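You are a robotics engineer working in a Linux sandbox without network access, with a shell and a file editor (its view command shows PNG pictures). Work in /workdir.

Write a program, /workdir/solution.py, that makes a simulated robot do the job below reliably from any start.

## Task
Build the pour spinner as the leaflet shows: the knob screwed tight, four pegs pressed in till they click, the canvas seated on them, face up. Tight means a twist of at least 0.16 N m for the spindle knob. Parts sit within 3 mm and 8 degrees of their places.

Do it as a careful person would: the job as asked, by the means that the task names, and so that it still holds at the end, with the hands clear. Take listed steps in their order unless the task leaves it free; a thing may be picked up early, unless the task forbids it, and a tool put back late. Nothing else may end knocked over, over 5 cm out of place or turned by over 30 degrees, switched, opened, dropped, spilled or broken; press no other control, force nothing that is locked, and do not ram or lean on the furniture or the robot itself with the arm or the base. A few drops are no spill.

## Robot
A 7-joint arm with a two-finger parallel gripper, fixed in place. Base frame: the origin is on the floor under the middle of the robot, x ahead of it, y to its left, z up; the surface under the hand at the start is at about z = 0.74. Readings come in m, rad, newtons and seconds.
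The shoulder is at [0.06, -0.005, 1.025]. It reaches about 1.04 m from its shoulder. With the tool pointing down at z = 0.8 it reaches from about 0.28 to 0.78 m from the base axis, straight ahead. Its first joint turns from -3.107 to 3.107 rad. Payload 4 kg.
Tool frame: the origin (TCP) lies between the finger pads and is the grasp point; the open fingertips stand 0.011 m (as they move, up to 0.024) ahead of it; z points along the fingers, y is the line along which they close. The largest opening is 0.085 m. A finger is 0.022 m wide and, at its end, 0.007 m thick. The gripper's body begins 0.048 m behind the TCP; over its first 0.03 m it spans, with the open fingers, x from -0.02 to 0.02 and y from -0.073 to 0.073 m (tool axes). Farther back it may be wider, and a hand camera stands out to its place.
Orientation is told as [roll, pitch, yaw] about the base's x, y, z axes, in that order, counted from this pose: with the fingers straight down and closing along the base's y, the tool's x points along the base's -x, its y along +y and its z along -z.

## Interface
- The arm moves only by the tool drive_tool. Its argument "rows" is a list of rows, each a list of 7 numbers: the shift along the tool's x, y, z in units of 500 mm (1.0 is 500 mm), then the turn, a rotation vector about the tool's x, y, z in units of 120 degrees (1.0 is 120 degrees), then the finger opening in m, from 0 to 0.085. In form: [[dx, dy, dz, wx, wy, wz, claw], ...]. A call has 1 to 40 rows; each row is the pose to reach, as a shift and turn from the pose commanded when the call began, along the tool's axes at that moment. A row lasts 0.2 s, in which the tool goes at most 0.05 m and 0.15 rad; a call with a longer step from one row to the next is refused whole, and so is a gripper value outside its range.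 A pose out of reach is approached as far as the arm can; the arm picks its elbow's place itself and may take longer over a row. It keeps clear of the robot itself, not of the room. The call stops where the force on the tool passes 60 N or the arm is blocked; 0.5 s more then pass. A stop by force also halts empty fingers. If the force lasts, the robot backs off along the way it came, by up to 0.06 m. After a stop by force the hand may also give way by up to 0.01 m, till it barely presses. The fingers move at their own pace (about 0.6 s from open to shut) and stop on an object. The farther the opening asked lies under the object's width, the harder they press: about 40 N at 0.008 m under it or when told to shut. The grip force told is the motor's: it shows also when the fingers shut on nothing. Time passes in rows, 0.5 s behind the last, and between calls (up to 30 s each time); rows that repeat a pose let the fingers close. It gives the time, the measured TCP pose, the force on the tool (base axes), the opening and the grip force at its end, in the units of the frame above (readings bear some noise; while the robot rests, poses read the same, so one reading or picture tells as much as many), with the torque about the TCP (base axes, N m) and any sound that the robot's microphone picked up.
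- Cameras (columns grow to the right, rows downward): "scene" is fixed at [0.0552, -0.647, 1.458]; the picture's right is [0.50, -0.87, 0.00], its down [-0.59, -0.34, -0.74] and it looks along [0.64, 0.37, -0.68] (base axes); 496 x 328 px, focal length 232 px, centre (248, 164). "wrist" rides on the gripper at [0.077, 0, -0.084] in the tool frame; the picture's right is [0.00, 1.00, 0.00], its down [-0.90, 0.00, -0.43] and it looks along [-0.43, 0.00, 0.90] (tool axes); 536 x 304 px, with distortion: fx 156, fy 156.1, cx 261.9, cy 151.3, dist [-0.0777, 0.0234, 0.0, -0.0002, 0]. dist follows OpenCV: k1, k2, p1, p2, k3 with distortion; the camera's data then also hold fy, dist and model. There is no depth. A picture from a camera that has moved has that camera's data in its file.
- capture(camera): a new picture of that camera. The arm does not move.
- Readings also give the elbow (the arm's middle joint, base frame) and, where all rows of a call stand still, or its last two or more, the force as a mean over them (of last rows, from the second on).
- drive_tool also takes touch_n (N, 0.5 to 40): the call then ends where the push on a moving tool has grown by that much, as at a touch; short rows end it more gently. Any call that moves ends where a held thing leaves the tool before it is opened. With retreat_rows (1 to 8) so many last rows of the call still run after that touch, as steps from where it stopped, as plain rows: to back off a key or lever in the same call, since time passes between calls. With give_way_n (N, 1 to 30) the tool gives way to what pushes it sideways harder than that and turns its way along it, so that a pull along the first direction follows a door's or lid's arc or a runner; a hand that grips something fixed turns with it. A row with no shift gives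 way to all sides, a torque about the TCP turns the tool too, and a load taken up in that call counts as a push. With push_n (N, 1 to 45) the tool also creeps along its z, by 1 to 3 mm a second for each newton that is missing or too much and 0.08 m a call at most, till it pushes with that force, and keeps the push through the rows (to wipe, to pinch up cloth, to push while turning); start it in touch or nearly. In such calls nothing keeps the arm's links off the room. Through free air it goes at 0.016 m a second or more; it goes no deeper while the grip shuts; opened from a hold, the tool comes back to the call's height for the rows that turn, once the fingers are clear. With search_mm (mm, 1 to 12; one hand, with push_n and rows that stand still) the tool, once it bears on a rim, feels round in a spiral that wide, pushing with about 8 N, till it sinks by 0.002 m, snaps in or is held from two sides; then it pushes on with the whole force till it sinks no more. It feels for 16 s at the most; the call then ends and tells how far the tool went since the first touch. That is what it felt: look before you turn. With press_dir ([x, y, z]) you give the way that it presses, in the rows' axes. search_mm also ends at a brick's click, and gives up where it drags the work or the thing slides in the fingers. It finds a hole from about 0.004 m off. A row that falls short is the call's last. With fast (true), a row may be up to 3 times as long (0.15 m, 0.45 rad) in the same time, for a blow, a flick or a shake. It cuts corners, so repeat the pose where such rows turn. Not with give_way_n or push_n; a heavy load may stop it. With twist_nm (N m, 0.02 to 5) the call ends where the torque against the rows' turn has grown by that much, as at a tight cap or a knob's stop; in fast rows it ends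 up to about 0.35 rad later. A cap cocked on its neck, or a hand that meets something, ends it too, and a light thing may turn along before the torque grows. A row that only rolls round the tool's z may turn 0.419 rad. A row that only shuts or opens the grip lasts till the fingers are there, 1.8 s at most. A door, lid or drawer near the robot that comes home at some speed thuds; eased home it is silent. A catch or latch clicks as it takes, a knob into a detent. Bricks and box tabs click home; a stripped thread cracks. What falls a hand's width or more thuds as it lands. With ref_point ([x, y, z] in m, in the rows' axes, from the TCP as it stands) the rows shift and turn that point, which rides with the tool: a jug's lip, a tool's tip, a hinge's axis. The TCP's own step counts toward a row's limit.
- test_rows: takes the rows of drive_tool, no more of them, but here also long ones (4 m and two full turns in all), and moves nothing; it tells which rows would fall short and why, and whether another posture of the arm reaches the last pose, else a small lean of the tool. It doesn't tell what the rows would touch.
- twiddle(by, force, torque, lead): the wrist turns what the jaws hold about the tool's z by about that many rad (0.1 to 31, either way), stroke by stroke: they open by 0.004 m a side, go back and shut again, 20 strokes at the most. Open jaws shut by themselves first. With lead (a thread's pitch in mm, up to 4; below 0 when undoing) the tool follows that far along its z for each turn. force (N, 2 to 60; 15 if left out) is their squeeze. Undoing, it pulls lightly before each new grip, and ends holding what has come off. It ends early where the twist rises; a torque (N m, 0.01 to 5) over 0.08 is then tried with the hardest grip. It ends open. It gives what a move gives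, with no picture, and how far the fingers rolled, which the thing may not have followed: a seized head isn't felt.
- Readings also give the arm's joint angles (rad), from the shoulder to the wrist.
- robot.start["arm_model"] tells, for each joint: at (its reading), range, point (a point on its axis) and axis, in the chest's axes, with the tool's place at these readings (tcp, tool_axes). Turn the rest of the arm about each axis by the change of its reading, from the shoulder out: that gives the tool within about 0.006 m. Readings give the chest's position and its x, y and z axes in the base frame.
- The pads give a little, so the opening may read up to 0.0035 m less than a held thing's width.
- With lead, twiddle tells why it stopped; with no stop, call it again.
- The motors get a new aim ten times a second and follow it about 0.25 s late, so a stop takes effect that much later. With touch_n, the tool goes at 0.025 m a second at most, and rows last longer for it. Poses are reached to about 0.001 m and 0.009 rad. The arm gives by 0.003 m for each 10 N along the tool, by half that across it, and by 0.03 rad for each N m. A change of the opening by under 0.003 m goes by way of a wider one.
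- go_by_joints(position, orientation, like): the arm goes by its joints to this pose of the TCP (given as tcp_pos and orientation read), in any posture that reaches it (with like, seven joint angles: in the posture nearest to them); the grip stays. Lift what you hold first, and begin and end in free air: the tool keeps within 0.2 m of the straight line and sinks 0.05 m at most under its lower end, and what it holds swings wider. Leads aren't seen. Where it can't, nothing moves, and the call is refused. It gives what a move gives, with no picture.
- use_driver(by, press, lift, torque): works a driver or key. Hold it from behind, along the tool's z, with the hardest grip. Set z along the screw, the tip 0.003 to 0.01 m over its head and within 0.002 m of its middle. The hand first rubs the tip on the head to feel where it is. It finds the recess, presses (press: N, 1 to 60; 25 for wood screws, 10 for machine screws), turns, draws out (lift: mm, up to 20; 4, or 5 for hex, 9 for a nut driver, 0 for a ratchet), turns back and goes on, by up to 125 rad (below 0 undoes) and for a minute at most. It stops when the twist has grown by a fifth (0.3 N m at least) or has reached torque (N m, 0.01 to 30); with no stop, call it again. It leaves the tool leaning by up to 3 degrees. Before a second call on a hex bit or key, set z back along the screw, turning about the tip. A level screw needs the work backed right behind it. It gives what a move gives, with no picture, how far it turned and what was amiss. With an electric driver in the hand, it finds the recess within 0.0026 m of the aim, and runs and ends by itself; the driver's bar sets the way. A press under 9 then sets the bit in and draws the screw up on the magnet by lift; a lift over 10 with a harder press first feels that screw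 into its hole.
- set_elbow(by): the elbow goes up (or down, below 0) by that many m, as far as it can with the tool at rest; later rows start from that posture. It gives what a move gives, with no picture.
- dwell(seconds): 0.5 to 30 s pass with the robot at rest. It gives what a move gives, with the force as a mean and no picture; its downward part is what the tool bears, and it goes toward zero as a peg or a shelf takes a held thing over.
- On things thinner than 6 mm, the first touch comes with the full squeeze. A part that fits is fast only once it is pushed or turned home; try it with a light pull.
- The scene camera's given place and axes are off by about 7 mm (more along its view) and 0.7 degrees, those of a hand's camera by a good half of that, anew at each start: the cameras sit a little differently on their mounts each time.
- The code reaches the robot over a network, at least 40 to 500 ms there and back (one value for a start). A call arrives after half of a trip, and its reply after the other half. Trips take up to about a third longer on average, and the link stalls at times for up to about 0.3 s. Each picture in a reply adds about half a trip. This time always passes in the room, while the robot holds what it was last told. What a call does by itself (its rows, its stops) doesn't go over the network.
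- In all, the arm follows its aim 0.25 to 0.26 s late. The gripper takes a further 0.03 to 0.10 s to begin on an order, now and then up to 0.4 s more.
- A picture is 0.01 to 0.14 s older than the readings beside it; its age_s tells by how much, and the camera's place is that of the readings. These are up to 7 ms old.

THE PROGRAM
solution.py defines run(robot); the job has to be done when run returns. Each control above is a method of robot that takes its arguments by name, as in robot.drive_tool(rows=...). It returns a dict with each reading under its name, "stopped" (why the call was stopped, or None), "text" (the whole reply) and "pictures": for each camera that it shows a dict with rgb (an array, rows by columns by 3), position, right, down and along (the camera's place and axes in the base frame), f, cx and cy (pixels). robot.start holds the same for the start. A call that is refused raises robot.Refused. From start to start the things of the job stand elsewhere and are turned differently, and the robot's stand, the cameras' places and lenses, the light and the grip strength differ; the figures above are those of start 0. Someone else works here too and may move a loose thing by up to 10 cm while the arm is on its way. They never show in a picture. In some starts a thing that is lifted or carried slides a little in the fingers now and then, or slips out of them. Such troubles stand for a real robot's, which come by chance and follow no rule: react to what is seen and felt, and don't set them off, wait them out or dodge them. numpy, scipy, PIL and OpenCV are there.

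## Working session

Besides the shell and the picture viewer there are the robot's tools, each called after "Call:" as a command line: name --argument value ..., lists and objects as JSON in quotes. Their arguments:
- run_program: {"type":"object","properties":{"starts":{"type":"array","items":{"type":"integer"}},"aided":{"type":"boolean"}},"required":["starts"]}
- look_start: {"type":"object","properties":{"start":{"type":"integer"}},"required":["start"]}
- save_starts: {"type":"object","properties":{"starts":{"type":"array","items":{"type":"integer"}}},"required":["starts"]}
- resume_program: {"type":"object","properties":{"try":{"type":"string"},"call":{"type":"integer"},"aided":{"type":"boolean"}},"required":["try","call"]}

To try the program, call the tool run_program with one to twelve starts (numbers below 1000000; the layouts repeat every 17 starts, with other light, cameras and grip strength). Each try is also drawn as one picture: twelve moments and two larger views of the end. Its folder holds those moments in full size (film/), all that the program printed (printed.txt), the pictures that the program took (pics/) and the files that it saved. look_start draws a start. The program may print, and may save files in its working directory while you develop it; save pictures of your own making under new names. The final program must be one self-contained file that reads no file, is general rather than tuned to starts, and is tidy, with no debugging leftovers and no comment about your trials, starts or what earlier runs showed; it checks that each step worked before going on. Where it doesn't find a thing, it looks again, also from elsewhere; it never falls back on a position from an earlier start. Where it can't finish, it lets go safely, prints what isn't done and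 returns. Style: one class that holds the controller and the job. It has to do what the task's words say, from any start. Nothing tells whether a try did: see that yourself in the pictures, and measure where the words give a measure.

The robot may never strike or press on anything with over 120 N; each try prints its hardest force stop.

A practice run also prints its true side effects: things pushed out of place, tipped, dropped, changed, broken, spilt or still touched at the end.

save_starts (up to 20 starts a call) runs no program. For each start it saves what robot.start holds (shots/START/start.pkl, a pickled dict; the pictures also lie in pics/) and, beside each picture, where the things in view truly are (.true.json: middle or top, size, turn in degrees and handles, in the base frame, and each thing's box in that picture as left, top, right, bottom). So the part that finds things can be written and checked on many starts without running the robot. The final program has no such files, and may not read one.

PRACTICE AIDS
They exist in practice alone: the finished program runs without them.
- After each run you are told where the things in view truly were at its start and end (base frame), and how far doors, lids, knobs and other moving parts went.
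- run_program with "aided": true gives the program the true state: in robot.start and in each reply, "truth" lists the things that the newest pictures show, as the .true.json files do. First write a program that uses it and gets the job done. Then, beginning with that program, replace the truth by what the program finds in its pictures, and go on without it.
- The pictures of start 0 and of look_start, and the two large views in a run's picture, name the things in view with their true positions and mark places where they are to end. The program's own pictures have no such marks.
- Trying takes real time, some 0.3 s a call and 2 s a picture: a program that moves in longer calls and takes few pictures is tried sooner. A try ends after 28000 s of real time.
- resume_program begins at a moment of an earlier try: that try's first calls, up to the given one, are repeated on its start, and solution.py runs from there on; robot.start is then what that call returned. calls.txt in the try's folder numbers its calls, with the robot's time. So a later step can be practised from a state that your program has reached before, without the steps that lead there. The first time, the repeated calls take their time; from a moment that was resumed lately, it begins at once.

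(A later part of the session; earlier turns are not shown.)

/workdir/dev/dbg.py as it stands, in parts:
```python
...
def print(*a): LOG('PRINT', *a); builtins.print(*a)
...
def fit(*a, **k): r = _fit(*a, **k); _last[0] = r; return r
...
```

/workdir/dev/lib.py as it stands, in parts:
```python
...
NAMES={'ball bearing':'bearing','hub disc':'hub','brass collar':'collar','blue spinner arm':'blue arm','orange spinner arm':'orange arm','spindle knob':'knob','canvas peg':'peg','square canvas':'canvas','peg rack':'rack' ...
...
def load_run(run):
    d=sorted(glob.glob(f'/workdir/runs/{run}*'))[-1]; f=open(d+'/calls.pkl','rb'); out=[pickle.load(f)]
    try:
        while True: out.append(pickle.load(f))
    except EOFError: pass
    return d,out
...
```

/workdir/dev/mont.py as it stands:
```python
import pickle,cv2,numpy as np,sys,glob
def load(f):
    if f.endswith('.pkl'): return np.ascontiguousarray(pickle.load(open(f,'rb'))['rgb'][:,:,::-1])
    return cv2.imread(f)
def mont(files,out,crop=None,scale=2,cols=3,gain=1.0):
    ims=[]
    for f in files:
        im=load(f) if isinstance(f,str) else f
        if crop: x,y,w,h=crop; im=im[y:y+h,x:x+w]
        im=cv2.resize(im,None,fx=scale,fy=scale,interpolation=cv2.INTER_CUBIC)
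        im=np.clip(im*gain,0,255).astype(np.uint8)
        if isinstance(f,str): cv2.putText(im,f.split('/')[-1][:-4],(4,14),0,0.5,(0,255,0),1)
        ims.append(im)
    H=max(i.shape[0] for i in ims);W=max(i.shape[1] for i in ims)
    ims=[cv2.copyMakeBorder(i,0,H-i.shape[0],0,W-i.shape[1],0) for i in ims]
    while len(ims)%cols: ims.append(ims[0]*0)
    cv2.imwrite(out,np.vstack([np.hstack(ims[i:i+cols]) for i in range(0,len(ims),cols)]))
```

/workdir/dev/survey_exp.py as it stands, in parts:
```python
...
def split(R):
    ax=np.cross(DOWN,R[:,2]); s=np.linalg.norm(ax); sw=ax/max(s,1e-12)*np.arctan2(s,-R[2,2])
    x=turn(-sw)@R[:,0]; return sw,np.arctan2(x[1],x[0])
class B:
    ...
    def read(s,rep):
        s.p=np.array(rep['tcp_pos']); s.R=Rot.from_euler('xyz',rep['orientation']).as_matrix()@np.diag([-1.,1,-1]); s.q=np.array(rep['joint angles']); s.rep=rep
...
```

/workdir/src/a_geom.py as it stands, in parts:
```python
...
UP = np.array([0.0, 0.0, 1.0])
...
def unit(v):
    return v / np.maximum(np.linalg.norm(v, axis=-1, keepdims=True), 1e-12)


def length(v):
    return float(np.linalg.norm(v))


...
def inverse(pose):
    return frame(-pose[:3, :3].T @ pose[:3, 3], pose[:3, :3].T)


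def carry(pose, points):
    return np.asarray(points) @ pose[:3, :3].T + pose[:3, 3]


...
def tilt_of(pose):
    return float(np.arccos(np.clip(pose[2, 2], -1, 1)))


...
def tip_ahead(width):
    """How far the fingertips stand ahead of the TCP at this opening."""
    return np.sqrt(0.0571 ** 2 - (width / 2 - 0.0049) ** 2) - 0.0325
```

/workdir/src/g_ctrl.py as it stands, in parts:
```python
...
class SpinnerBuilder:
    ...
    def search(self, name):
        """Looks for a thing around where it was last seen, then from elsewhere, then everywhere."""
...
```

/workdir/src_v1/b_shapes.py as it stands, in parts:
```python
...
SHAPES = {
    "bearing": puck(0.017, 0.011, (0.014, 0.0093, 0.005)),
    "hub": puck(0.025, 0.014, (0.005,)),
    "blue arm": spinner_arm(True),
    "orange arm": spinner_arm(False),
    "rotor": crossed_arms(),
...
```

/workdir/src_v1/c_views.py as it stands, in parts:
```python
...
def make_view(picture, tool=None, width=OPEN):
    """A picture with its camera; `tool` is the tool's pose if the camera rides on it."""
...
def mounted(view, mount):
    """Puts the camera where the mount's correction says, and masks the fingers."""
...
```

```bash
cd /workdir && dev/L 121 all | sed -n '/== stack blue/,$p' | cut -c1-175 | grep -v 'w 0.038' | head -120
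```

```text
== stack blue arm #57
  grip blue arm direct True cost 0.03 lean 0 open 0.038 posture [0.56 0.82 0.66] 
  look v18 #59 
  confirm True sup 0.86/362 blue arm true [0.626, -0.121, 0.747] err [-0.3 -1.   0. ] tilt 0.0/0 yawerr 0.2 
  touch False 
    #64 drive 1  [0.6009, -0.1332, 0.7661] F [0.5, -0.4, -0.5]  w 0.0219 t 143.9  
    #65 drive 3  [0.6002, -0.1327, 0.8059] F [0.8, -0.5, -1.0]  w 0.0219 t 145.5  
    #66 drive 17  [0.6716, -0.2927, 0.8713] F [0.1, 0.4, -0.7]  w 0.0219 t 150.2  
  look v19 #67 
  prior         [27.1  0.  25.7] blue arm true [0.672, -0.321, 0.852] err [-0.2  1.1  0.2] tilt 0.0/0 yawerr 0.3
  in hand sup 0.86/281 [28.2  0.7 25.6] blue arm true [0.672, -0.321, 0.852] err [-0.9 -0.   0.3] tilt 0.1/0 yawerr 0.3 
  spindle sup 0.61/656 [ 0.6703 -0.3206] tray true [0.671, -0.32, 0.785] err [-0.7 -0.6  0. ] tilt 0.0/0 
    #68 drive 1  [0.6706, -0.2925, 0.8607] F [-0.5, -0.1, -1.0]  w 0.0219 t 152.4  
    #69 drive 5 {'touch_n': 5} [0.6709, -0.2923, 0.8212] F [-0.4, 0.5, 0.7] [0.0, 0.02, 0.03] w 0.0219 t 155.4 stopped in row 5: the force on the tool changed by as much as wa
  touch True z 0.0552 
    #70 drive 1  [0.6709, -0.2923, 0.8211] F [-0.1, 0.1, -0.1]  w 0.034 t 156.8  
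    #71 drive 3  [0.6698, -0.2911, 0.8703] F [-0.5, -0.4, -0.6]  w 0.034 t 158.4  
    #72 drive 10  [0.6438, -0.3068, 0.8811] F [0.3, 0.2, -0.1]  w 0.0853 t 161.7  
  look v20 #73 
  spindle sup 0.64/727 [ 0.6706 -0.3209] tray true [0.671, -0.32, 0.785] err [-0.4 -0.9  0. ] tilt 0.0/0 
  height 0.5 blue arm true [0.671, -0.321, 0.802] err [-0.8  0.1  0.5] tilt 0.0/0 yawerr -0.1 
== stack orange arm #73
  grip orange arm direct True cost 0.04 lean 0 open 0.038 posture [0.66 1.1  0.82] 
  look v21 #75 
  confirm True sup 0.90/359 orange arm true [0.709, 0.178, 0.747] err [ 0.1 -0.5  0. ] tilt 0.0/0 yawerr -0.4 
  touch False 
    #83 drive 1  [0.6955, 0.1531, 0.7659] F [-0.2, -1.0, 0.6]  w 0.0218 t 179.4  
    #84 drive 3  [0.6947, 0.1529, 0.8064] F [-1.0, 0.8, -1.6]  w 0.0218 t 181.1  
    #85 drive 14  [0.6435, -0.3208, 0.8671] F [0.3, 0.3, -1.8]  w 0.0218 t 185.1  
  look v22 #86 
  prior         [27.8  0.  25.5] orange arm true [0.672, -0.321, 0.842] err [-0.6  0.3  6.2] tilt 0.2/8 yawerr 0.3
  in hand sup 0.82/308 [25.9  0.7 30.7] orange arm true [0.672, -0.321, 0.842] err [-1.6 -0.4  0.9] tilt 7.4/8 yawerr 0.2 
  spindle sup 0.61/644 [ 0.6706 -0.3209] tray true [0.671, -0.32, 0.785] err [-0.4 -0.9  0. ] tilt 0.0/0 
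  rotor True sup 0.87/395 yaw -89.9 blue arm true [0.671, -0.321, 0.802] err [-0.9  0.1  0.5] tilt 0.7/0 yawerr 0.1 
    #87 drive 1  [0.6415, -0.3201, 0.8631] F [0.5, -0.8, 0.1]  w 0.0218 t 187.4  
    #88 drive 1  [0.6414, -0.3202, 0.8626] F [0.0, 0.9, -0.9]  w 0.0218 t 188.6  
    #89 drive 5 {'touch_n': 5} [0.64, -0.3204, 0.8398] F [-0.6, 0.2, 1.1] [0.03, 0.02, -0.01] w 0.0218 t 191.0 stopped in row 4: the force on the tool changed by as much as wa
  touch True z 0.0723 
    #90 drive 1  [0.6409, -0.3204, 0.8426] F [-0.8, 0.3, -0.1]  w 0.0218 t 192.1  
    #91 drive 1  [0.6406, -0.3201, 0.8425] F [-0.2, 0.1, -0.9]  w 0.0218 t 193.5  
    #92 drive 3 {'touch_n': 6} [0.6404, -0.321, 0.8404] F [-2.2, -0.9, 0.6] [-0.01, 0.02, 0.04] w 0.0218 t 195.1 stopped in row 2: the force on the tool changed by as much as 
  touch True z 0.0729 
    #93 drive 1  [0.641, -0.3216, 0.8419] F [-1.4, -0.7, -0.1]  w 0.0218 t 196.2  
    #94 drive 1  [0.6411, -0.3209, 0.8419] F [-0.5, 0.0, -1.6]  w 0.0218 t 197.5  
    #95 drive 3 {'touch_n': 6} [0.64, -0.3207, 0.8399] F [-0.8, 0.5, 0.7] [-0.01, 0.07, 0.0] w 0.0218 t 199.0 stopped in row 2: the force on the tool changed by as much as was
  touch True z 0.0724 
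    #96 drive 1  [0.6407, -0.3195, 0.8426] F [-1.7, 0.0, -0.4]  w 0.0218 t 200.3  
    #97 drive 1  [0.6407, -0.3195, 0.8424] F [0.9, 0.8, -0.6]  w 0.0218 t 201.5  
    #98 drive 3 {'touch_n': 6} [0.6405, -0.3201, 0.8404] F [-2.2, -0.4, 1.5] [-0.01, 0.02, 0.0] w 0.0218 t 203.1 stopped in row 2: the force on the tool changed by as much as 
  touch True z 0.0729 
    #99 drive 1  [0.641, -0.3209, 0.8407] F [-2.6, 0.8, 0.4]  w 0.0218 t 204.2  
    #100 drive 1  [0.6409, -0.3221, 0.8428] F [-1.8, 0.4, -0.7]  w 0.0218 t 205.5  
    #101 drive 3 {'touch_n': 6} [0.6405, -0.3217, 0.8402] F [-0.8, 0.3, -0.2] [0.01, -0.01, 0.02] w 0.0218 t 207.1 stopped in row 2: the force on the tool changed by as much a
  touch True z 0.0729 
    #102 drive 1  [0.6409, -0.3177, 0.8412] F [-2.8, 0.1, -2.0]  w 0.0218 t 208.3  
    #103 drive 1  [0.641, -0.3178, 0.8413] F [-2.0, 0.6, -1.4]  w 0.0218 t 209.6  
    #104 drive 1  [0.641, -0.3179, 0.8414] F [-2.0, 0.8, -0.5]  w 0.0218 t 210.7  
    #105 drive 1  [0.641, -0.3179, 0.8414] F [-3.7, 1.4, -1.1]  w 0.0218 t 212.0  
    #106 drive 1  [0.641, -0.318, 0.8414] F [-3.3, 0.4, -0.5]  w 0.0218 t 213.2  
    #107 drive 3 {'touch_n': 6} [0.6411, -0.3177, 0.8406] F [-0.9, 0.5, 0.2] [0.01, 0.02, 0.02] w 0.0218 t 214.8 stopped in row 2: the force on the tool changed by as much as 
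  touch True z 0.0733 
    #108 drive 1  [0.6411, -0.318, 0.8405] F [0.5, 0.0, 0.2]  w 0.0341 t 216.1  
    #109 drive 3  [0.6349, -0.3182, 0.8895] F [-0.2, -0.5, -0.2]  w 0.0341 t 217.7  
    #110 drive 5  [0.6445, -0.3073, 0.8801] F [-0.2, 0.2, -0.1]  w 0.0852 t 219.9  
  look v23 #111 
  spindle sup 0.65/726 [ 0.6704 -0.3208] tray true [0.671, -0.32, 0.785] err [-0.6 -0.8  0. ] tilt 0.0/0 
  height 5.0 orange arm true [0.671, -0.32, 0.809] err [-0.4 -0.3 -2. ] tilt 0.0/4 yawerr 0.8 
== stack collar #111
  grip collar direct True cost 0.21 lean 8 open 0.043 posture [0.67 1.02 0.06] 
    #112 drive 10  [0.7637, -0.0365, 0.8253] F [-0.1, 0.4, -0.9]  w 0.0439 t 225.8  
  look v24 #113 
  confirm True sup 0.75/126 collar true [0.774, -0.036, 0.745] err [-0.7 -0.6  0. ] tilt 0.0/0 
    #114 drive 1  [0.7679, -0.0374, 0.7927] F [0.8, -0.6, -0.3]  w 0.0439 t 227.9  
    #115 drive 1  [0.7676, -0.0366, 0.7921] F [-0.4, -0.3, 0.7]  w 0.0439 t 229.1  
    #116 drive 3 {'touch_n': 4} [0.7717, -0.0365, 0.7679] F [-0.6, 0.2, 1.0] [0.04, -0.01, 0.03] w 0.0439 t 231.0  
  touch False 
    #117 drive 1  [0.7714, -0.0363, 0.7676] F [0.8, -0.5, 0.3]  w 0.0439 t 232.2  
    #118 drive 1  [0.7714, -0.0362, 0.7676] F [0.2, -0.2, -0.6]  w 0.0249 t 233.6  
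    #119 drive 3  [0.7712, -0.0367, 0.8074] F [-1.1, 1.0, -0.2]  w 0.0249 t 235.2  
    #120 drive 10  [0.6684, -0.3193, 0.8743] F [0.5, 0.4, -0.4]  w 0.0249 t 238.4  
  look v25 #121 
  prior         [-2.   0.  27.1] collar true [0.67, -0.322, 0.852] err [ 0.   1.8 -0.3] tilt 0.1/0
  in hand sup 0.36/119 [-1.9  0.1 27.1] collar true [0.67, -0.322, 0.852] err [ 0.1  1.6 -0.3] tilt 0.1/0 
  spindle sup 0.70/716 [ 0.6703 -0.3208] tray true [0.671, -0.32, 0.785] err [-0.7 -0.8  0. ] tilt 0.0/0 
    #122 drive 1  [0.6685, -0.3204, 0.864] F [0.0, 0.7, 0.3]  w 0.0249 t 240.3  
    #123 drive 1  [0.6683, -0.3199, 0.863] F [-0.5, -0.2, -0.8]  w 0.0249 t 241.5  
    #124 drive 4 {'touch_n': 5} [0.6689, -0.3189, 0.8446] F [-1.0, -0.6, 0.6] [0.0, 0.01, 0.0] w 0.0249 t 243.7 stopped in row 4: the force on the tool changed by as much as w
  touch True z 0.0770 
    #125 drive 1  [0.6698, -0.3183, 0.8466] F [-0.8, 0.3, -0.7]  w 0.0249 t 244.9  
    #126 drive 1  [0.6689, -0.3203, 0.8473] F [0.8, -0.2, 0.0]  w 0.0249 t 246.1  
    #127 drive 1  [0.6691, -0.3186, 0.8461] F [-0.4, -0.1, -0.9]  w 0.0249 t 247.3  
    #128 drive 1  [0.668, -0.3195, 0.8463] F [-0.6, 0.1, 0.3]  w 0.0249 t 248.5  
    #129 drive 1  [0.6682, -0.3195, 0.8472] F [0.7, 0.7, 0.4]  w 0.0249 t 249.7  
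    #130 drive 2 {'touch_n': 6} [0.6683, -0.3195, 0.843] F [0.0, 0.3, 0.0] [-0.01, -0.01, 0.01] w 0.0249 t 251.4 stopped in row 2: the force on the tool changed by as much as 
  touch True z 0.0754 
    #131 drive 1  [0.6681, -0.3192, 0.844] F [0.9, -0.5, -0.1]  w 0.0249 t 252.6  
    #132 drive 1  [0.6688, -0.3205, 0.8459] F [-1.2, 0.4, 0.5]  w 0.0249 t 253.8  
    #133 drive 1  [0.6688, -0.3197, 0.8452] F [-0.3, 1.2, 1.3]  w 0.0249 t 255.0  
    #134 drive 2 {'touch_n': 6} [0.6683, -0.3193, 0.8432] F [-0.6, 1.0, 1.4] [0.01, -0.03, -0.04] w 0.0249 t 256.5 stopped in row 2: the force on the tool changed by as much a
  touch True z 0.0756 
    #135 drive 1  [0.6688, -0.3192, 0.8443] F [-0.5, 1.7, -1.6]  w 0.0249 t 257.7  
    #136 drive 1  [0.6688, -0.3193, 0.8448] F [-0.5, 2.8, -1.9]  w 0.0249 t 258.9  
    #137 drive 2 {'touch_n': 6} [0.6687, -0.3203, 0.8459] F [0.5, 0.6, -0.1] [-0.02, -0.04, 0.01] w 0.0249 t 260.4 stopped in row 2: the force on the tool changed by as much a
  touch True z 0.0783 
    #138 drive 1  [0.668, -0.3204, 0.847] F [-0.1, 0.7, -0.4]  w 0.0249 t 261.6  
    #139 drive 1  [0.6678, -0.3203, 0.8473] F [0.5, 0.5, -0.7]  w 0.0249 t 262.8  
    #140 drive 1  [0.669, -0.3206, 0.8484] F [-0.3, 1.5, -0.4]  w 0.0249 t 264.0  
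    #141 drive 1  [0.6687, -0.3207, 0.8486] F [0.6, 0.1, 0.0]  w 0.0249 t 265.2  
    #142 drive 1  [0.6687, -0.3198, 0.848] F [0.0, 0.0, -0.9]  w 0.0249 t 266.4  
    #143 drive 2 {'touch_n': 6} [0.6689, -0.3191, 0.8428] F [0.5, -0.5, 0.6] [0.02, 0.01, 0.01] w 0.0249 t 268.1 stopped in row 2: the force on the tool changed by as much as 
  touch True z 0.0752 
    #144 drive 1  [0.6686, -0.3191, 0.8454] F [0.6, -0.3, -0.9]  w 0.0249 t 269.3  
    #145 drive 1  [0.6687, -0.3192, 0.8441] F [0.5, 0.7, -0.3]  w 0.0249 t 270.5  
    #146 drive 1  [0.6686, -0.319, 0.845] F [-0.1, 0.2, -0.8]  w 0.0249 t 271.7  
    #147 drive 1  [0.6685, -0.3192, 0.8451] F [0.4, 0.2, 0.6]  w 0.0249 t 272.9  
    #148 drive 2 {'touch_n': 6} [0.6686, -0.319, 0.8429] F [-1.0, 0.1, 0.9] [0.04, -0.02, -0.02] w 0.0249 t 274.4 stopped in row 2: the force on the tool changed by as much as
  touch True z 0.0753 
    #149 drive 1  [0.6676, -0.3195, 0.843] F [0.4, 0.6, 0.9]  w 0.0367 t 275.8  
    #150 drive 3  [0.6623, -0.3169, 0.8915] F [-0.6, -0.3, -0.4]  w 0.0367 t 277.4  
    #151 drive 3  [0.6435, -0.3063, 0.8949] F [-0.2, 0.2, -0.2]  w 0.0853 t 279.2  
```

```bash
cd /workdir && nproc; free -g | head -2; dev/L 120 | sed -n '/== press_peg peg 1/,$p' | cut -c1-165 | grep -v -e '  spindle' | head -90; cat runs/*/log.txt | grep -o "{'[a-z][^:]*':" | sort | uniq -c | sort -rn | head -20
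```

```text
2
               total        used        free      shared  buff/cache   available
Mem:               3           0           3           0           0           3
== press_peg peg 1 #214
  grip peg 1 direct True cost 0.00 lean 0 open 0.040 posture [0.64 1.11 0.07] 
  confirm True sup 0.70/132 peg 1 true [0.338, -0.574, 0.767] err [-0.2  0.7  0.5] tilt 0.0/0 
  touch False 
  prior         [-0.1  0.  57.5] peg 1 true [0.545, -0.372, 0.848] err [-0.8  0.5  0.3] tilt 0.3/0
  in hand sup 0.60/174 [-1.   0.1 57.8] peg 1 true [0.545, -0.372, 0.848] err [-1.5  1.   0. ] tilt 0.4/0 
  rotor True sup 0.81/1030 yaw -89.8 blue arm true [0.621, -0.37, 0.802] err [-0.8  0.7 -0.1] tilt 0.5/0 yawerr 0.2 
  touch True z 0.0657 
== press_peg peg 2 #241
  grip peg 2 direct True cost 0.00 lean 0 open 0.040 posture [0.53 0.82 0.17] 
  confirm True sup 0.56/133 peg 2 true [0.362, -0.431, 0.767] err [-0.3  0.4  0.5] tilt 0.0/0 
  touch False 
  prior         [ 0.   0.  57.7] peg 2 true [0.622, -0.297, 0.848] err [-1.   0.3  0.3] tilt 0.1/1
  in hand sup 0.63/172 [-0.4  0.1 57.8] peg 2 true [0.622, -0.297, 0.848] err [-1.5  0.4  0.2] tilt 0.3/1 
  rotor True sup 0.82/956 yaw -92.5 blue arm true [0.621, -0.37, 0.802] err [-1.2 -0.1 -0.1] tilt 0.6/0 yawerr 0.5 
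  touch True z 0.0647 
== press_peg peg 3 #265
  grip peg 3 direct True cost 1.05 lean 40 open 0.040 posture [ 0.68  0.44 -0.03] 
  confirm True sup 0.68/125 peg 3 true [0.696, -0.623, 0.767] err [-0.7  0.5  0.5] tilt 0.0/0 
  touch False 
  prior         [-29.3   0.   47.1] peg 3 true [0.693, -0.374, 0.85] err [-1.6 -0.1 -1. ] tilt 0.1/0
  in hand sup 0.83/117 [-28.6   0.   46.8] peg 3 true [0.693, -0.374, 0.85] err [-1.2 -0.2 -0.3] tilt 0.1/0 
  rotor False sup 0.14/137 yaw -92.5 blue arm true [0.621, -0.37, 0.802] err [-1.3  0.5 -0.1] tilt 0.6/0 yawerr 0.5 
  touch True z 0.0666 
== by_joints  #295
  prior         [-28.6   0.   46.8] peg 3 true [0.692, -0.374, 0.848] err [-1.  -0.3  0.9] tilt 0.4/0
  in hand sup 0.82/121 [-28.5  -0.3  46.6] peg 3 true [0.692, -0.374, 0.848] err [-1.1  0.1  1.1] tilt 0.4/0 
  rotor False sup 0.14/161 yaw -92.5 blue arm true [0.62, -0.37, 0.802] err [-0.3  0.7 -0.1] tilt 0.6/0 yawerr -2.5 
  touch True z 0.0663 
== by_joints  #315
  prior         [-28.5  -0.3  46.6] peg 3 true [0.693, -0.373, 0.845] err [-1.3  0.5  3.6] tilt 0.1/1
  in hand sup 0.87/119 [-28.8  -0.4  46.7] peg 3 true [0.693, -0.373, 0.845] err [-1.4  0.5  3.3] tilt 0.1/1 
  rotor False sup 0.16/155 yaw -92.5 blue arm true [0.62, -0.37, 0.802] err [-0.4  0.4 -0.1] tilt 0.6/0 yawerr -2.5 
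  touch True z 0.0693 
== by_joints  #333
  prior         [-28.8  -0.4  46.7] peg 3 true [0.694, -0.373, 0.844] err [-1.2  0.9  2.6] tilt 0.2/0
  in hand sup 0.85/117 [-28.4  -0.1  46.8] peg 3 true [0.694, -0.373, 0.844] err [-0.8  0.5  2.7] tilt 0.2/0 
  rotor False sup 0.15/142 yaw -92.5 blue arm true [0.62, -0.37, 0.802] err [-0.1  0.3 -0.1] tilt 0.6/0 yawerr -1.5 
  touch True z 0.0690 
== by_joints  #354
  prior         [-28.4  -0.1  46.8] peg 3 true [0.694, -0.372, 0.848] err [-1.5  0.1  3. ] tilt 0.3/3
  in hand sup 0.86/121 [-28.9  -0.4  47. ] peg 3 true [0.694, -0.372, 0.848] err [-1.7  0.4  2.6] tilt 0.3/3 
  rotor False sup 0.18/148 yaw -92.5 blue arm true [0.62, -0.37, 0.802] err [-0.2  0.7 -0.1] tilt 0.6/0 yawerr -2.5 
  touch True z 0.0684 
== by_joints  #375
  prior         [-28.9  -0.4  47. ] peg 3 true [0.695, -0.372, 0.842] err [-1.2  0.2  5. ] tilt 0.3/5
  in hand sup 0.77/114 [-31.1  -0.2  47.1] peg 3 true [0.695, -0.372, 0.842] err [-3.   0.2  3.5] tilt 0.4/5 
  rotor False sup 0.16/148 yaw -92.5 blue arm true [0.62, -0.37, 0.802] err [-0.2  0.5 -0.1] tilt 0.6/0 yawerr -3.5 
  touch True z 0.0691 
  prior         [-31.1  -0.2  47.1] peg 3 true [0.692, -0.371, 0.835] err [-2.3  0.2  2.8] tilt 0.9/5
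  in hand sup 0.75/117 [-31.4   0.   47.3] peg 3 true [0.692, -0.371, 0.835] err [-2.5 -0.1  2.4] tilt 0.8/5 
  rotor False sup 0.11/152 yaw -92.5 blue arm true [0.621, -0.37, 0.802] err [-1.2  0.4 -0.1] tilt 0.6/1 yawerr -2.5 
  touch True z 0.0683 
== by_joints  #415
  prior         [-31.4   0.   47.3] peg 3 true [0.697, -0.371, 0.849] err [-3.5 -0.   2. ] tilt 0.1/7
  in hand sup 0.72/115 [-31.5  -0.1  47.7] peg 3 true [0.697, -0.371, 0.849] err [-3.4  0.1  1.7] tilt 0.0/7 
  rotor False sup 0.14/138 yaw -92.5 blue arm true [0.62, -0.37, 0.802] err [-0.2  0.5 -0.1] tilt 0.6/0 yawerr -2.5 
  touch True z 0.0680 
PRINT the peg 3 did not go into its hole; trying again
== put_down  #433
  touch True z 0.0018 
== press_peg peg 3 #437
  grip peg 3 direct True cost 0.21 lean 8 open 0.040 posture [0.5 0.6 0.1] 
  confirm False sup 0.19/127 peg 3 true [0.396, -0.402, 0.75] err [14.1 -7.8 17.5] tilt 0.0/83 
  spot peg 3 [(array([ 0.542, -0.374,  0.81 ]), np.float64(0.57), 0.0)] 
  grip peg 3 direct True cost 0.36 lean 8 open 0.040 posture [ 0.62  1.15 -1.57] [3s]
  confirm False sup 0.27/128 peg 3 true [0.549, -0.369, 0.828] err [-6.5 -5.2  8.5] tilt 0.0/2 
  spot peg 3 [(array([ 0.547, -0.371,  0.81 ]), np.float64(0.62), 0.0)] 
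  grip peg 3 direct True cost 0.28 lean 8 open 0.040 posture [ 0.61  1.03 -1.05] [4s]
  confirm True sup 0.55/126 peg 3 true [0.549, -0.369, 0.828] err [-0.1 -2.8  8.5] tilt 0.0/2 
  touch False 
  prior         [-5.9  0.  57.5] peg 3 true [0.615, -0.442, 0.84] err [ 1.5 -1.   8.6] tilt 0.3/2
  in hand sup 0.41/149 [-5.2  0.1 57.4] peg 3 true [0.615, -0.442, 0.84] err [ 2.  -1.4  8.7] tilt 0.3/2 
  rotor True sup 0.78/612 yaw -91.2 blue arm true [0.62, -0.37, 0.802] err [-0.1  0.6  0.1] tilt 0.4/0 yawerr -0.2 
  touch True z 0.0739 
== press_peg peg 4 #467
  grip peg 4 direct True cost 0.42 lean 16 open 0.040 posture [ 0.54  0.52 -0.07] [3s]
  confirm True sup 0.59/120 peg 4 true [0.393, -0.524, 0.767] err [-0.6  0.2  0.5] tilt 0.0/0 
  touch False 
  prior         [-12.3   0.   56.2] peg 4 true [0.694, -0.372, 0.849] err [-0.5  1.1 -0.3] tilt 0.2/0
  in hand sup 0.62/145 [-13.    0.5  56.3] peg 4 true [0.694, -0.372, 0.849] err [-1.4  1.1 -0.6] tilt 0.2/0 
  rotor False sup 0.25/353 yaw -91.2 blue arm true [0.621, -0.37, 0.802] err [-1.7  0.2  0.1] tilt 0.4/0 yawerr 0.8 
  touch True z 0.0650 
== lay_canvas canvas #493
  rotor True sup 0.67/709 yaw -91.6 blue arm true [0.62, -0.37, 0.802] err [-0.8  0.7  0. ] tilt 0.2/0 yawerr 0.4 
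  grip canvas direct True cost 2.12 lean 79 open 0.045 posture [0.57 0.87 1.36] 
  confirm True sup 0.76/381 canvas true [0.672, -0.743, 0.788] err [-1.2  0.1  0. ] tilt 0.0/0 yawerr 0.5 
  touch False 
  touch True z 0.1118 
  seated False sup 0.13/383 off [ 3.3  5.4 -2.4] canvas true [0.589, -0.386, 0.836] err [33.2 22.4 14.5] tilt 7.7/17 yawerr -17.4 
    179 {'touch_n':
     19 {'heard':
     15 {'mean force':
     12 {'fingers rolled':
     12 {'by':
     11 {'stops so far':
     11 {'position':
     11 {'out of reach, approached as far as the arm can':
      6 {'stopped in row 1':
      3 {'stopped in row 2':
      1 {'stopped in row 8':
```

```bash
cd /workdir && dev/L 128 all | grep -e '==' -e look -e PRINT -e 'confirm False' -e touch\ True -e rolled -e prior -e 'in hand' | sed -n '12,200p' | cut -c1-150; dev/L 128 all | sed -n '/lay_canvas/,$p' | cut -c1-190;  dev/L 126 all | sed -n '/lay_canvas/,$p' | cut -c1-190 | tail -22
```

```text
== stack bearing #22
  look v12 #24 
  look v13 #34 
  prior         [-0.7  0.  24.5] bearing true [0.622, -0.27, 0.851] err [-0.6  1.2 -0.1] tilt 0.0/0
  in hand sup 0.74/336 [-0.7  0.6 23.8] bearing true [0.622, -0.27, 0.851] err [-1.   0.7  0.6] tilt 0.7/0 
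  touch True z 0.0305 
  look v14 #42 
== stack hub #42
  look v15 #44 
  look v16 #52 
  prior         [-0.6  0.  22.1] hub true [0.621, -0.27, 0.852] err [-0.5  0.2 -0.6] tilt 0.3/0
  in hand sup 0.71/246 [ 0.1 -0.1 20.4] hub true [0.621, -0.27, 0.852] err [ 0.2 -0.   1.1] tilt 0.4/0 
  touch True z 0.0427 
  look v17 #61 
== stack blue arm #61
  look v18 #63 
  look v19 #71 
  prior         [27.8  0.  25.6] blue arm true [0.62, -0.271, 0.851] err [ 0.4  1.5 -0.4] tilt 0.1/0 yawerr 0.0
  in hand sup 0.88/277 [28.5  0.9 25.1] blue arm true [0.62, -0.271, 0.851] err [-0.5  0.9  0. ] tilt 0.1/0 yawerr -0.0 
  touch True z 0.0554 
  look v20 #80 
== stack orange arm #80
  look v21 #82 
  look v22 #91 
  prior         [29.7  0.  23.4] orange arm true [0.62, -0.27, 0.853] err [-0.2  0.7 -0.3] tilt 0.2/0 yawerr -0.1
  in hand sup 0.89/259 [28.2  0.3 22.8] orange arm true [0.62, -0.27, 0.853] err [-1.5  0.4  0.4] tilt 0.2/0 yawerr 0.0 
  touch True z 0.0718 
  touch True z 0.0556 
  look v23 #102 
== stack collar #102
  look v24 #104 
  look v25 #113 
  prior         [-0.2  0.  25.2] collar true [0.621, -0.27, 0.849] err [-0.2  0.3 -0.2] tilt 0.3/0
  in hand sup 0.80/128 [-1.2  0.  24.9] collar true [0.621, -0.27, 0.849] err [-1.2  0.9  0.1] tilt 0.1/0 
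  touch True z 0.0767 
  touch True z 0.0691 
  look v26 #124 
== stack knob #124
  look v27 #126 
  look v28 #136 
  prior         [-0.1  0.  25.3] knob true [0.621, -0.27, 0.854] err [-0.5 -0.   0. ] tilt 0.1/2
  in hand sup 0.52/232 [-0.8  0.  24.4] knob true [0.621, -0.27, 0.854] err [-1.2  0.3  0.9] tilt 0.3/2 
  touch True z 0.0868 
    #139 twidd 0 {'by': 25, 'force': 15, 'torque': 0.24, 'lead': 1.25} [0.621, -0.2699, 0.8487] F [-0.5, -0.2, -0.6]  w 0.0509 t 316.1  {'fingers roll
    #140 twidd 0 {'by': 25, 'force': 15, 'torque': 0.24, 'lead': 1.25} [0.6211, -0.2698, 0.8471] F [0.4, 0.1, 0.1]  w 0.0509 t 375.8  {'fingers rolled
  look v29 #145 
== press_peg peg 1 #145
  look v30 #147 
  look v31 #156 
  prior         [ 0.1  0.  57.7] peg 1 true [0.548, -0.272, 0.847] err [-0.6  0.7  0.4] tilt 0.5/1
  in hand sup 0.74/191 [-0.3  0.1 58.1] peg 1 true [0.548, -0.272, 0.847] err [-1.1  0.8  0. ] tilt 0.4/1 
  touch True z 0.0646 
== press_peg peg 2 #172
  look v32 #174 
  look v33 #182 
  prior         [ 0.2  0.  58. ] peg 2 true [0.622, -0.196, 0.849] err [-1.   0.2  0. ] tilt 0.3/1
  in hand sup 0.73/186 [ 0.4 -0.2 57.9] peg 2 true [0.622, -0.196, 0.849] err [-0.9  0.4  0.1] tilt 0.6/1 
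  touch True z 0.0642 
== press_peg peg 3 #194
  look v34 #196 
  look v35 #203 
  prior         [-0.5  0.  58. ] peg 3 true [0.621, -0.343, 0.848] err [-1.4 -0.2 -1.2] tilt 0.3/0
  in hand sup 0.69/191 [-1.  -0.7 57.6] peg 3 true [0.621, -0.343, 0.848] err [-1.4  0.7 -0.8] tilt 0.3/0 
  touch True z 0.0659 
== press_peg peg 4 #220
  look v36 #222 
  look v37 #232 
  prior         [-23.1   0.   50.9] peg 4 true [0.694, -0.27, 0.848] err [-1.   0.2  1. ] tilt 0.3/1
  in hand sup 0.72/133 [-22.7  -0.1  51.4] peg 4 true [0.694, -0.27, 0.848] err [-0.3  0.3  0.8] tilt 0.6/1 
  touch True z 0.0644 
== lay_canvas canvas #246
  look v38 #248 
  look v39 #250 
  look v40 #261 canvas true [0.619, -0.272, 0.881] err [ 1.3 -0.2  1.2] tilt 0.4/0 yawerr 0.0 
  look v41 #269 
== lay_canvas canvas #246
    #247 drive 6  [0.595, -0.2559, 0.9097] F [0.2, 1.0, 1.4] [0.02, 0.04, -0.01] w 0.0854 t 599.0  
  look v38 #248 
  spindle sup 0.62/797 [ 0.6206 -0.2696] tray true [0.621, -0.27, 0.785] err [-0.4  0.4  0. ] tilt 0.0/0 
  rotor True sup 0.74/758 yaw 90.0 blue arm true [0.621, -0.27, 0.802] err [-0.8  0.5  0.1] tilt 0.8/0 yawerr 0.0 
  grip canvas direct True cost 1.60 lean 82 open 0.037 posture [0.43 1.41 1.41] 
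    #249 drive 8  [0.5424, -0.5283, 0.9007] F [0.2, 0.8, 0.9] [-0.04, 0.02, 0.01] w 0.0854 t 603.4  
  look v39 #250 
  confirm True sup 0.82/276 canvas true [0.598, -0.578, 0.788] err [-0.4  1.1  0. ] tilt 0.0/0 yawerr -0.1 
    #251 drive 17  [0.47, -0.4975, 0.809] F [-0.4, -0.6, -0.1] [-0.01, 0.0, -0.02] w 0.0375 t 608.7  
    #252 drive 1  [0.489, -0.5108, 0.8017] F [0.8, -0.3, 0.0] [-0.05, -0.03, -0.03] w 0.0375 t 609.8  
    #253 drive 1  [0.4882, -0.5101, 0.8019] F [0.0, 0.5, 0.0] [0.01, -0.02, 0.01] w 0.0375 t 610.9  
    #254 drive 1  [0.4893, -0.5094, 0.802] F [-0.1, -0.9, 0.1] [0.02, 0.0, 0.01] w 0.0375 t 612.0  
    #255 drive 1  [0.4894, -0.5099, 0.802] F [-0.4, 0.5, -0.8] [-0.03, 0.0, 0.02] w 0.0375 t 613.1  
    #256 drive 3 {'touch_n': 4} [0.5093, -0.5221, 0.7942] F [-0.4, 0.0, 0.5] [0.03, 0.0, 0.0] w 0.0375 t 615.0  
  touch False 
    #257 drive 2  [0.5072, -0.5188, 0.8105] F [-0.4, -0.4, -0.8] [-0.01, 0.0, 0.05] w 0.0375 t 616.3  
    #258 drive 1  [0.5072, -0.5189, 0.8101] F [0.5, 0.2, 0.4] [0.08, 0.04, 0.04] w 0.0121 t 617.8  
    #259 drive 3  [0.5079, -0.5191, 0.8511] F [0.0, 1.8, -0.3] [0.06, 0.07, 0.02] w 0.0121 t 619.3  
    #260 drive 13  [0.6203, -0.1591, 0.8821] F [-0.4, 0.0, -1.2] [0.1, -0.02, 0.0] w 0.0121 t 624.5  
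  look v40 #261 canvas true [0.619, -0.272, 0.881] err [ 1.3 -0.2  1.2] tilt 0.4/0 yawerr 0.0 
    #262 drive 1  [0.6204, -0.1568, 0.8683] F [0.1, -0.1, -0.2] [0.12, -0.01, 0.01] w 0.0121 t 626.2  
    #263 drive 1  [0.6202, -0.157, 0.8681] F [-0.5, -0.3, -0.3] [0.1, -0.01, 0.02] w 0.0121 t 627.3  
    #264 drive 1  [0.6209, -0.1564, 0.8682] F [0.3, -0.4, -0.8] [0.09, -0.01, 0.0] w 0.0121 t 628.4  
    #265 drive 2 {'touch_n': 3} [0.621, -0.1564, 0.853] F [-0.2, 0.4, -0.5] [0.11, 0.01, 0.0] w 0.0121 t 629.9  
  touch False z 0.1054 
    #266 drive 1  [0.621, -0.1565, 0.8533] F [0.2, 0.3, -0.5] [0.03, -0.01, 0.01] w 0.0321 t 631.4  
    #267 drive 3  [0.6204, -0.1065, 0.8536] F [-0.4, 0.6, 0.4] [0.02, -0.04, 0.02] w 0.0321 t 632.9  
    #268 drive 16  [0.5935, -0.2551, 0.9601] F [0.6, -0.4, 0.5] [0.0, -0.01, -0.01] w 0.085 t 638.2  
  look v41 #269 
  seated True sup 0.93/296 off [-1.7  0.4  0.1] canvas true [0.62, -0.27, 0.854] err [-1.1  0.8 -0.9] tilt 0.2/0 yawerr -0.0 
    #270 drive 2  [0.5932, -0.2555, 1.0402] F [0.8, -0.5, 0.0] [0.02, 0.04, 0.03] w 0.085 t 640.3  
END ['bearing', 'hub', 'blue arm', 'orange arm', 'collar', 'knob', 'peg 1', 'peg 2', 'peg 3', 'peg 4', 'canvas'] cpu 70.885922416
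    #270 drive 17  [0.5037, -0.4289, 0.8105] F [-0.5, -0.3, 1.0] [0.03, 0.0, -0.03] w 0.037 t 594.5  
    #271 drive 1  [0.5246, -0.4395, 0.8005] F [0.9, 0.4, -0.8] [0.0, 0.0, 0.0] w 0.037 t 595.5  
    #272 drive 1  [0.5228, -0.44, 0.8027] F [0.8, -0.6, -0.8] [0.01, 0.0, -0.05] w 0.037 t 596.5  
    #273 drive 1  [0.523, -0.4396, 0.8024] F [-0.1, -0.7, 0.4] [-0.02, 0.0, -0.03] w 0.037 t 597.4  
    #274 drive 1  [0.5243, -0.4388, 0.8017] F [0.3, 0.2, -0.2] [0.01, 0.01, -0.01] w 0.037 t 598.4  
    #275 drive 3 {'touch_n': 4} [0.5461, -0.4484, 0.7942] F [-0.2, 0.7, 0.4] [-0.01, 0.01, 0.0] w 0.037 t 600.4  
  touch False 
    #276 drive 2  [0.543, -0.4455, 0.8106] F [0.3, -0.1, -0.9] [0.0, 0.02, 0.0] w 0.037 t 601.5  
    #277 drive 1  [0.5429, -0.4456, 0.8102] F [0.0, -0.7, -0.4] [0.0, 0.06, -0.03] w 0.0114 t 602.7  
    #278 drive 3  [0.5429, -0.4458, 0.8496] F [-0.3, -0.1, -0.5] [0.04, 0.06, 0.04] w 0.0114 t 604.1  
    #279 drive 15  [0.6226, -0.0584, 0.8812] F [0.2, -0.4, -0.7] [0.13, -0.02, -0.02] w 0.0114 t 609.0  
  look v43 #280 canvas true [0.621, -0.172, 0.88] err [1.1 0.5 1.9] tilt 0.4/1 yawerr 0.1 
    #281 drive 1  [0.6214, -0.0578, 0.8676] F [0.6, 0.4, 0.9] [0.1, 0.03, 0.01] w 0.0114 t 610.4  
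    #282 drive 2 {'touch_n': 3} [0.6207, -0.0578, 0.8535] F [1.0, 0.1, -0.7] [0.07, 0.02, -0.04] w 0.0114 t 611.8  
  touch False z 0.1059 
    #283 drive 1  [0.6207, -0.0578, 0.8538] F [0.2, 1.0, -0.2] [-0.03, -0.01, 0.03] w 0.0314 t 613.0  
    #284 drive 3  [0.6186, -0.0083, 0.8551] F [0.2, 0.1, 0.2] [0.0, -0.02, 0.01] w 0.0314 t 614.4  
    #285 drive 15  [0.5931, -0.162, 0.9607] F [0.4, 0.2, 0.0] [-0.02, -0.04, 0.01] w 0.0852 t 618.7  
  look v44 #286 
  seated True sup 0.95/296 off [-2.2 -0.5  0.7] canvas true [0.62, -0.171, 0.854] err [-1.5 -0.2 -0.3] tilt 0.5/1 yawerr -0.1 
    #287 drive 2  [0.5908, -0.1607, 1.0396] F [0.5, 0.2, -0.5] [0.02, 0.0, 0.0] w 0.0852 t 620.4  
END ['bearing', 'hub', 'blue arm', 'orange arm', 'collar', 'knob', 'peg 1', 'peg 2', 'peg 3', 'peg 4', 'canvas'] cpu 73.876634725
```

```bash
cd /workdir && cat > /tmp/ih.py <<'EOF'
exec(open('/workdir/dev/lib.py').read())
import re
def cases(runs):
    for run in runs:
        d,calls=load_run(run); L=open(d+'/log.txt').read().split('\n')
        for i,l in enumerate(L):
            if l.startswith('  prior'):
                v=int(re.search(r'look v(\d+)',L[i-1]).group(1))
                st=pickle.load(open(f'{d}/v{v:03d}.pkl','rb'))
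                view=mounted(make_view(calls[st['call']][2]['pictures']['wrist'],st['tool'],st['width']),st['mount'])
                yield run,v,view,st
def err(st,kind,pose):
    h=SHAPES[kind].points[:,2].max(); c=carry(pose,h/2*UP)
    t=min([t for t in st['truth'] if NAMES.get(t['name'])==kind],key=lambda t: length(np.array(t['centre'])-c))
    return (c-t['centre']-0.0005*UP)*1000,t['tilt']
if __name__=='__main__':
  for run,v,view,st in cases(['017_start120','017_start121','017_start126','017_start128']):
    name,hp=st['held']; kind='peg' if name.startswith('peg') else name; tool=st['tool']
    pivot=carry(inverse(hp),(0,0,tip_ahead(st['width'])-0.008))
    out=f'{run[-3:]} v{v:02d} {name:10s} lean {np.degrees(tilt_of(-tool)):2.0f} '
    e,tt=err(st,kind,tool@hp); out+=f'T{tt:2.0f} prior {e.round(1)}'
    ax=np.array([unit(np.cross(tool[:3,1],-UP)),tool[:3,1],-UP]).T
    for slack,axes in (((0.003,0.0005,0.001,0.005,0.02,0.005),tool[:3,:3]),((0.0001,0.0005,0.004,0.005,0.1,0.005),ax),((0.0003,0.0005,0.004,0.005,0.05,0.005),ax)):
        r=fit([view],SHAPES[kind],tool@hp,slack,reaches=(6,4,3,2,1.5,1.5),about=pivot,axes=axes)
        out+=f' | {err(st,kind,r.pose)[0].round(1)} t{np.degrees(tilt_of(r.pose)):.1f} s{r.support:.2f}'
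    print(out)
EOF
python /tmp/ih.py
```

```text
120 v16 bearing    lean  0 T 1 prior [-0.8  1.   4.8] | [ 1.2 -0.5  3.6] t0.4 s0.68 | [-0.8  0.7  0.5] t1.4 s0.72 | [-0.8  0.7  0.5] t1.0 s0.72
120 v19 hub        lean  8 T 0 prior [-0.7 -0.4 -0. ] | [-0.1  0.3  0.4] t0.4 s0.76 | [-0.8 -0.3 -0.6] t0.5 s0.70 | [-0.7 -0.2 -0.4] t0.3 s0.70
120 v22 blue arm   lean  0 T 0 prior [ 0.4  1.8 -0.2] | [-0.6  1.2  0.1] t0.2 s0.80 | [-0.6  1.7  0.6] t0.6 s0.75 | [-0.6  1.4  0.2] t0.2 s0.78
120 v25 orange arm lean  0 T 0 prior [-0.6 -0.1  0.8] | [-1.2 -0.5  0.6] t0.4 s0.89 | [-0.7 -0.4  0.3] t0.4 s0.83 | [-1.  -0.5  0.5] t0.3 s0.87
120 v28 collar     lean  0 T 0 prior [-1.   0.4 -0.5] | [-1.3  0.3 -0.4] t0.2 s0.67 | [-1.3  0.3 -0.4] t3.1 s0.72 | [-1.2  0.3 -0.3] t1.8 s0.70
120 v31 knob       lean  0 T 1 prior [-0.9  0.2 -0.3] | [-2.5  1.  -0.3] t0.4 s0.52 | [-1.   0.2  1. ] t1.9 s0.44 | [-0.9  0.2  1.8] t2.1 s0.54
120 v32 knob       lean  0 T 1 prior [-2.7  1.6 -0.8] | [-2.8  1.5 -0.8] t0.1 s0.58 | [-2.7  1.5 -0.8] t0.5 s0.58 | [-2.8  1.4 -0.8] t0.4 s0.58
120 v35 peg 1      lean  0 T 0 prior [-0.8  0.5  0.3] | [-1.5  1.   0. ] t0.4 s0.60 | [-0.6  0.3  1.1] t1.0 s0.57 | [-0.7  0.4  1.1] t0.6 s0.58
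120 v37 peg 2      lean  0 T 1 prior [-1.   0.3  0.3] | [-1.5  0.4  0.2] t0.3 s0.63 | [-1.   0.2  1. ] t0.2 s0.60 | [-1.   0.2  0.9] t0.2 s0.61
120 v39 peg 3      lean 40 T 0 prior [-1.6 -0.1 -1. ] | [-1.2 -0.2 -0.3] t0.1 s0.83 | [-2.4 -0.   1.6] t3.1 s0.80 | [-1.6 -0.2  0.9] t0.9 s0.83
120 v40 peg 3      lean 40 T 0 prior [-1.  -0.3  0.9] | [-1.1  0.1  1.1] t0.4 s0.82 | [-0.8  0.   1.4] t0.9 s0.82 | [-1.   0.1  1.5] t0.4 s0.83
120 v41 peg 3      lean 40 T 1 prior [-1.3  0.5  3.6] | [-1.4  0.5  3.3] t0.1 s0.87 | [-1.2  0.5  2.6] t0.5 s0.87 | [-1.4  0.5  2.7] t0.1 s0.87
120 v42 peg 3      lean 40 T 0 prior [-1.2  0.9  2.6] | [-0.8  0.5  2.7] t0.2 s0.85 | [-2.2  0.6  3.7] t4.3 s0.80 | [-1.4  0.6  2.7] t1.9 s0.83
120 v43 peg 3      lean 40 T 3 prior [-1.5  0.1  3. ] | [-1.7  0.4  2.6] t0.3 s0.86 | [-0.8  0.3  1.6] t2.8 s0.87 | [-1.4  0.4  1.8] t1.1 s0.86
120 v44 peg 3      lean 40 T 5 prior [-1.2  0.2  5. ] | [-3.   0.2  3.5] t0.4 s0.77 | [ 1.8 -0.1 -0.3] t12.2 s0.48 | [-0.5  0.1 -2.1] t5.1 s0.50
120 v45 peg 3      lean 39 T 5 prior [-2.3  0.2  2.8] | [-2.5 -0.1  2.4] t0.8 s0.75 | [-1.2 -0.2  1.3] t3.1 s0.82 | [-2.  -0.1  1.5] t0.8 s0.78
120 v46 peg 3      lean 40 T 7 prior [-3.5 -0.   2. ] | [-3.4  0.1  1.7] t0.0 s0.72 | [-2.3  0.   1.1] t4.0 s0.80 | [-2.9  0.1  1. ] t1.7 s0.75
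120 v50 peg 3      lean  8 T 2 prior [ 1.5 -1.   8.6] | [ 2.  -1.4  8.7] t0.3 s0.41 | [ 1.2 -1.4  6. ] t0.5 s0.43 | [ 1.2 -1.4  6.1] t0.4 s0.43
120 v52 peg 4      lean 16 T 0 prior [-0.5  1.1 -0.3] | [-1.4  1.1 -0.6] t0.2 s0.62 | [-0.8  0.8  0.9] t0.1 s0.60 | [-1.   0.8  0.7] t0.1 s0.59
121 v13 bearing    lean  0 T 0 prior [-0.4  0.4 -0.3] | [-1.1 -0.1  0.2] t0.3 s0.77 | [-0.8 -0.3  0.7] t0.6 s0.77 | [-0.8 -0.3  0.7] t0.6 s0.76
121 v16 hub        lean  0 T 0 prior [-0.6 -0.2  0.5] | [-0.2 -0.6  1.7] t0.3 s0.73 | [-0.6 -0.3  1.1] t0.7 s0.70 | [-0.5 -0.4  1.3] t0.5 s0.72
121 v19 blue arm   lean  0 T 0 prior [-0.2  1.1  0.2] | [-0.9 -0.   0.3] t0.1 s0.86 | [-0.9  1.1 -0.4] t0.1 s0.75 | [-0.9  0.7 -0.3] t0.0 s0.80
121 v22 orange arm lean  0 T 8 prior [-0.6  0.3  6.2] | [-1.6 -0.4  0.9] t7.4 s0.82 | [-1.1 -0.4  0.4] t8.3 s0.90 | [-1.1 -0.4  0.4] t8.3 s0.91
121 v25 collar     lean  8 T 0 prior [ 0.   1.8 -0.3] | [ 0.1  1.6 -0.3] t0.1 s0.36 | [-0.4  1.6 -2.1] t2.9 s0.36 | [ 0.   1.6 -0.5] t0.4 s0.36
121 v29 collar     lean  0 T 0 prior [-0.8  0.4 -0.3] | [-1.2 -0.1 -0.1] t0.6 s0.68 | [-1.2 -0.2  0.1] t2.8 s0.74 | [-1.2 -0.2  0.1] t2.0 s0.71
121 v33 collar     lean  0 T 0 prior [-1.   0.5  0.1] | [-0.4  0.2  0.1] t0.4 s0.66 | [-1.3  0.4 -0.9] t2.7 s0.68 | [-1.1  0.4 -0.9] t1.6 s0.66
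121 v37 collar     lean  0 T 0 prior [-0.8 -0.3  1. ] | [-0.6 -0.8  1.2] t0.6 s0.77 | [-1.1 -0.6  0.7] t2.8 s0.80 | [-1.1 -0.7  0.7] t2.0 s0.79
121 v41 collar     lean  1 T 0 prior [-0.1 -0.6  0.5] | [-0.5 -0.9  0.6] t0.1 s0.66 | [-0.4 -1.   1. ] t2.4 s0.70 | [-0.4 -1.   1. ] t1.5 s0.69
126 v13 bearing    lean 24 T 0 prior [-0.8  0.8  0.6] | [-1.2 -0.1  1.2] t0.6 s0.82 | [-1.5  0.3 -0.1] t1.7 s0.80 | [-1.4  0.1  0.7] t2.1 s0.84
126 v18 hub        lean  0 T 0 prior [-1.1  0.6 -0.6] | [-0.4 -0.2  0.8] t0.4 s0.66 | [-1.2  0.4 -0.4] t0.8 s0.55 | [-1.   0.2 -0.1] t0.7 s0.57
126 v21 blue arm   lean  8 T 0 prior [ 0.2  0.1 -0.6] | [-0.6  0.3  0.5] t0.3 s0.84 | [-0.6  0.1  0.7] t0.3 s0.84 | [-0.6  0.2  0.6] t0.3 s0.84
126 v24 orange arm lean  0 T 0 prior [-0.7  0.4 -0.3] | [-1.  -0.5  0.1] t0.3 s0.91 | [-0.7 -0.5  0.1] t0.3 s0.90 | [-0.9 -0.5  0.1] t0.3 s0.91
126 v27 collar     lean  0 T 0 prior [-1.2  0.4 -0.6] | [-1.5  0.1 -0.7] t0.5 s0.70 | [-1.1 -0.1  0. ] t2.6 s0.76 | [-1.1 -0.  -0. ] t2.0 s0.75
126 v30 knob       lean  0 T 1 prior [ 0.2  1.  -0.4] | [-2.2  1.  -0. ] t0.2 s0.55 | [-0.4  0.7 -0.3] t16.2 s0.49 | [ 0.1  1.  -0.5] t1.5 s0.33
126 v31 knob       lean  0 T 1 prior [-2.1  0.  -0.1] | [-1.7 -0.1  0.4] t0.1 s0.57 | [-2.1 -0.  -0.1] t0.1 s0.56 | [-2.1 -0.  -0. ] t0.0 s0.56
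126 v34 peg 1      lean  0 T 1 prior [-0.4 -0.4  0.1] | [-1.2 -0.3  0.2] t0.6 s0.66 | [-0.2 -0.7  1.4] t1.3 s0.65 | [-0.3 -0.6  1.4] t1.1 s0.65
126 v36 peg 2      lean  0 T 1 prior [-0.7 -0.3  0.2] | [-1.9 -0.4  0.3] t0.4 s0.64 | [-0.8 -0.4  2. ] t0.1 s0.63 | [-0.8 -0.4  1.9] t0.1 s0.63
126 v38 peg 3      lean  0 T 1 prior [-1.3  0.5 -0.1] | [-1.8  0.4  0.1] t0.2 s0.62 | [-1.2  0.2  1. ] t0.3 s0.62 | [-1.3  0.2  1.1] t0.2 s0.63
126 v40 peg 4      lean  0 T 1 prior [-1.5 -0.   0.3] | [-1.6 -0.5  0.7] t0.9 s0.72 | [-1.4 -0.5  1. ] t1.2 s0.72 | [-1.4 -0.5  1. ] t1.1 s0.73
128 v13 bearing    lean  0 T 0 prior [-0.6  1.2 -0.1] | [-1.   0.7  0.6] t0.7 s0.74 | [-0.8  0.6  0.8] t1.5 s0.74 | [-0.8  0.6  0.9] t1.4 s0.74
128 v16 hub        lean  0 T 0 prior [-0.5  0.2 -0.6] | [ 0.2 -0.   1.1] t0.4 s0.71 | [-0.5  0.1  0.2] t0.4 s0.65 | [-0.3  0.1  0.6] t0.2 s0.68
128 v19 blue arm   lean  0 T 0 prior [ 0.4  1.5 -0.4] | [-0.5  0.9  0. ] t0.1 s0.88 | [-0.5  1.5 -0.5] t0.1 s0.83 | [-0.5  1.3 -0.4] t0.1 s0.84
128 v22 orange arm lean  8 T 0 prior [-0.2  0.7 -0.3] | [-1.5  0.4  0.4] t0.2 s0.89 | [-0.2  0.3  1.3] t0.2 s0.81 | [-0.4  0.3  1.2] t0.2 s0.83
128 v25 collar     lean  0 T 0 prior [-0.2  0.3 -0.2] | [-1.2  0.9  0.1] t0.1 s0.80 | [-0.1  0.3  1.8] t1.7 s0.80 | [-0.2  0.3  1.7] t1.2 s0.79
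128 v28 knob       lean  0 T 2 prior [-0.5 -0.   0. ] | [-1.2  0.3  0.9] t0.3 s0.52 | [-0.7  0.1  0.5] t7.8 s0.47 | [-0.5 -0.   1.9] t0.5 s0.55
128 v31 peg 1      lean  0 T 1 prior [-0.6  0.7  0.4] | [-1.1  0.8  0. ] t0.4 s0.74 | [-0.7  0.6  0.7] t0.5 s0.72 | [-0.7  0.6  0.5] t0.5 s0.72
128 v33 peg 2      lean  0 T 1 prior [-1.   0.2  0. ] | [-0.9  0.4  0.1] t0.6 s0.73 | [-0.8  0.3  0.2] t0.7 s0.72 | [-0.8  0.3  0.2] t0.6 s0.72
128 v35 peg 3      lean  0 T 0 prior [-1.4 -0.2 -1.2] | [-1.4  0.7 -0.8] t0.3 s0.69 | [-0.9  0.4  0.1] t0.3 s0.70 | [-0.9  0.4  0. ] t0.3 s0.70
128 v37 peg 4      lean 32 T 1 prior [-1.   0.2  1. ] | [-0.3  0.3  0.8] t0.6 s0.72 | [-2.4  0.4 -2. ] t5.9 s0.70 | [-1.2  0.3 -1.2] t2.4 s0.73
```

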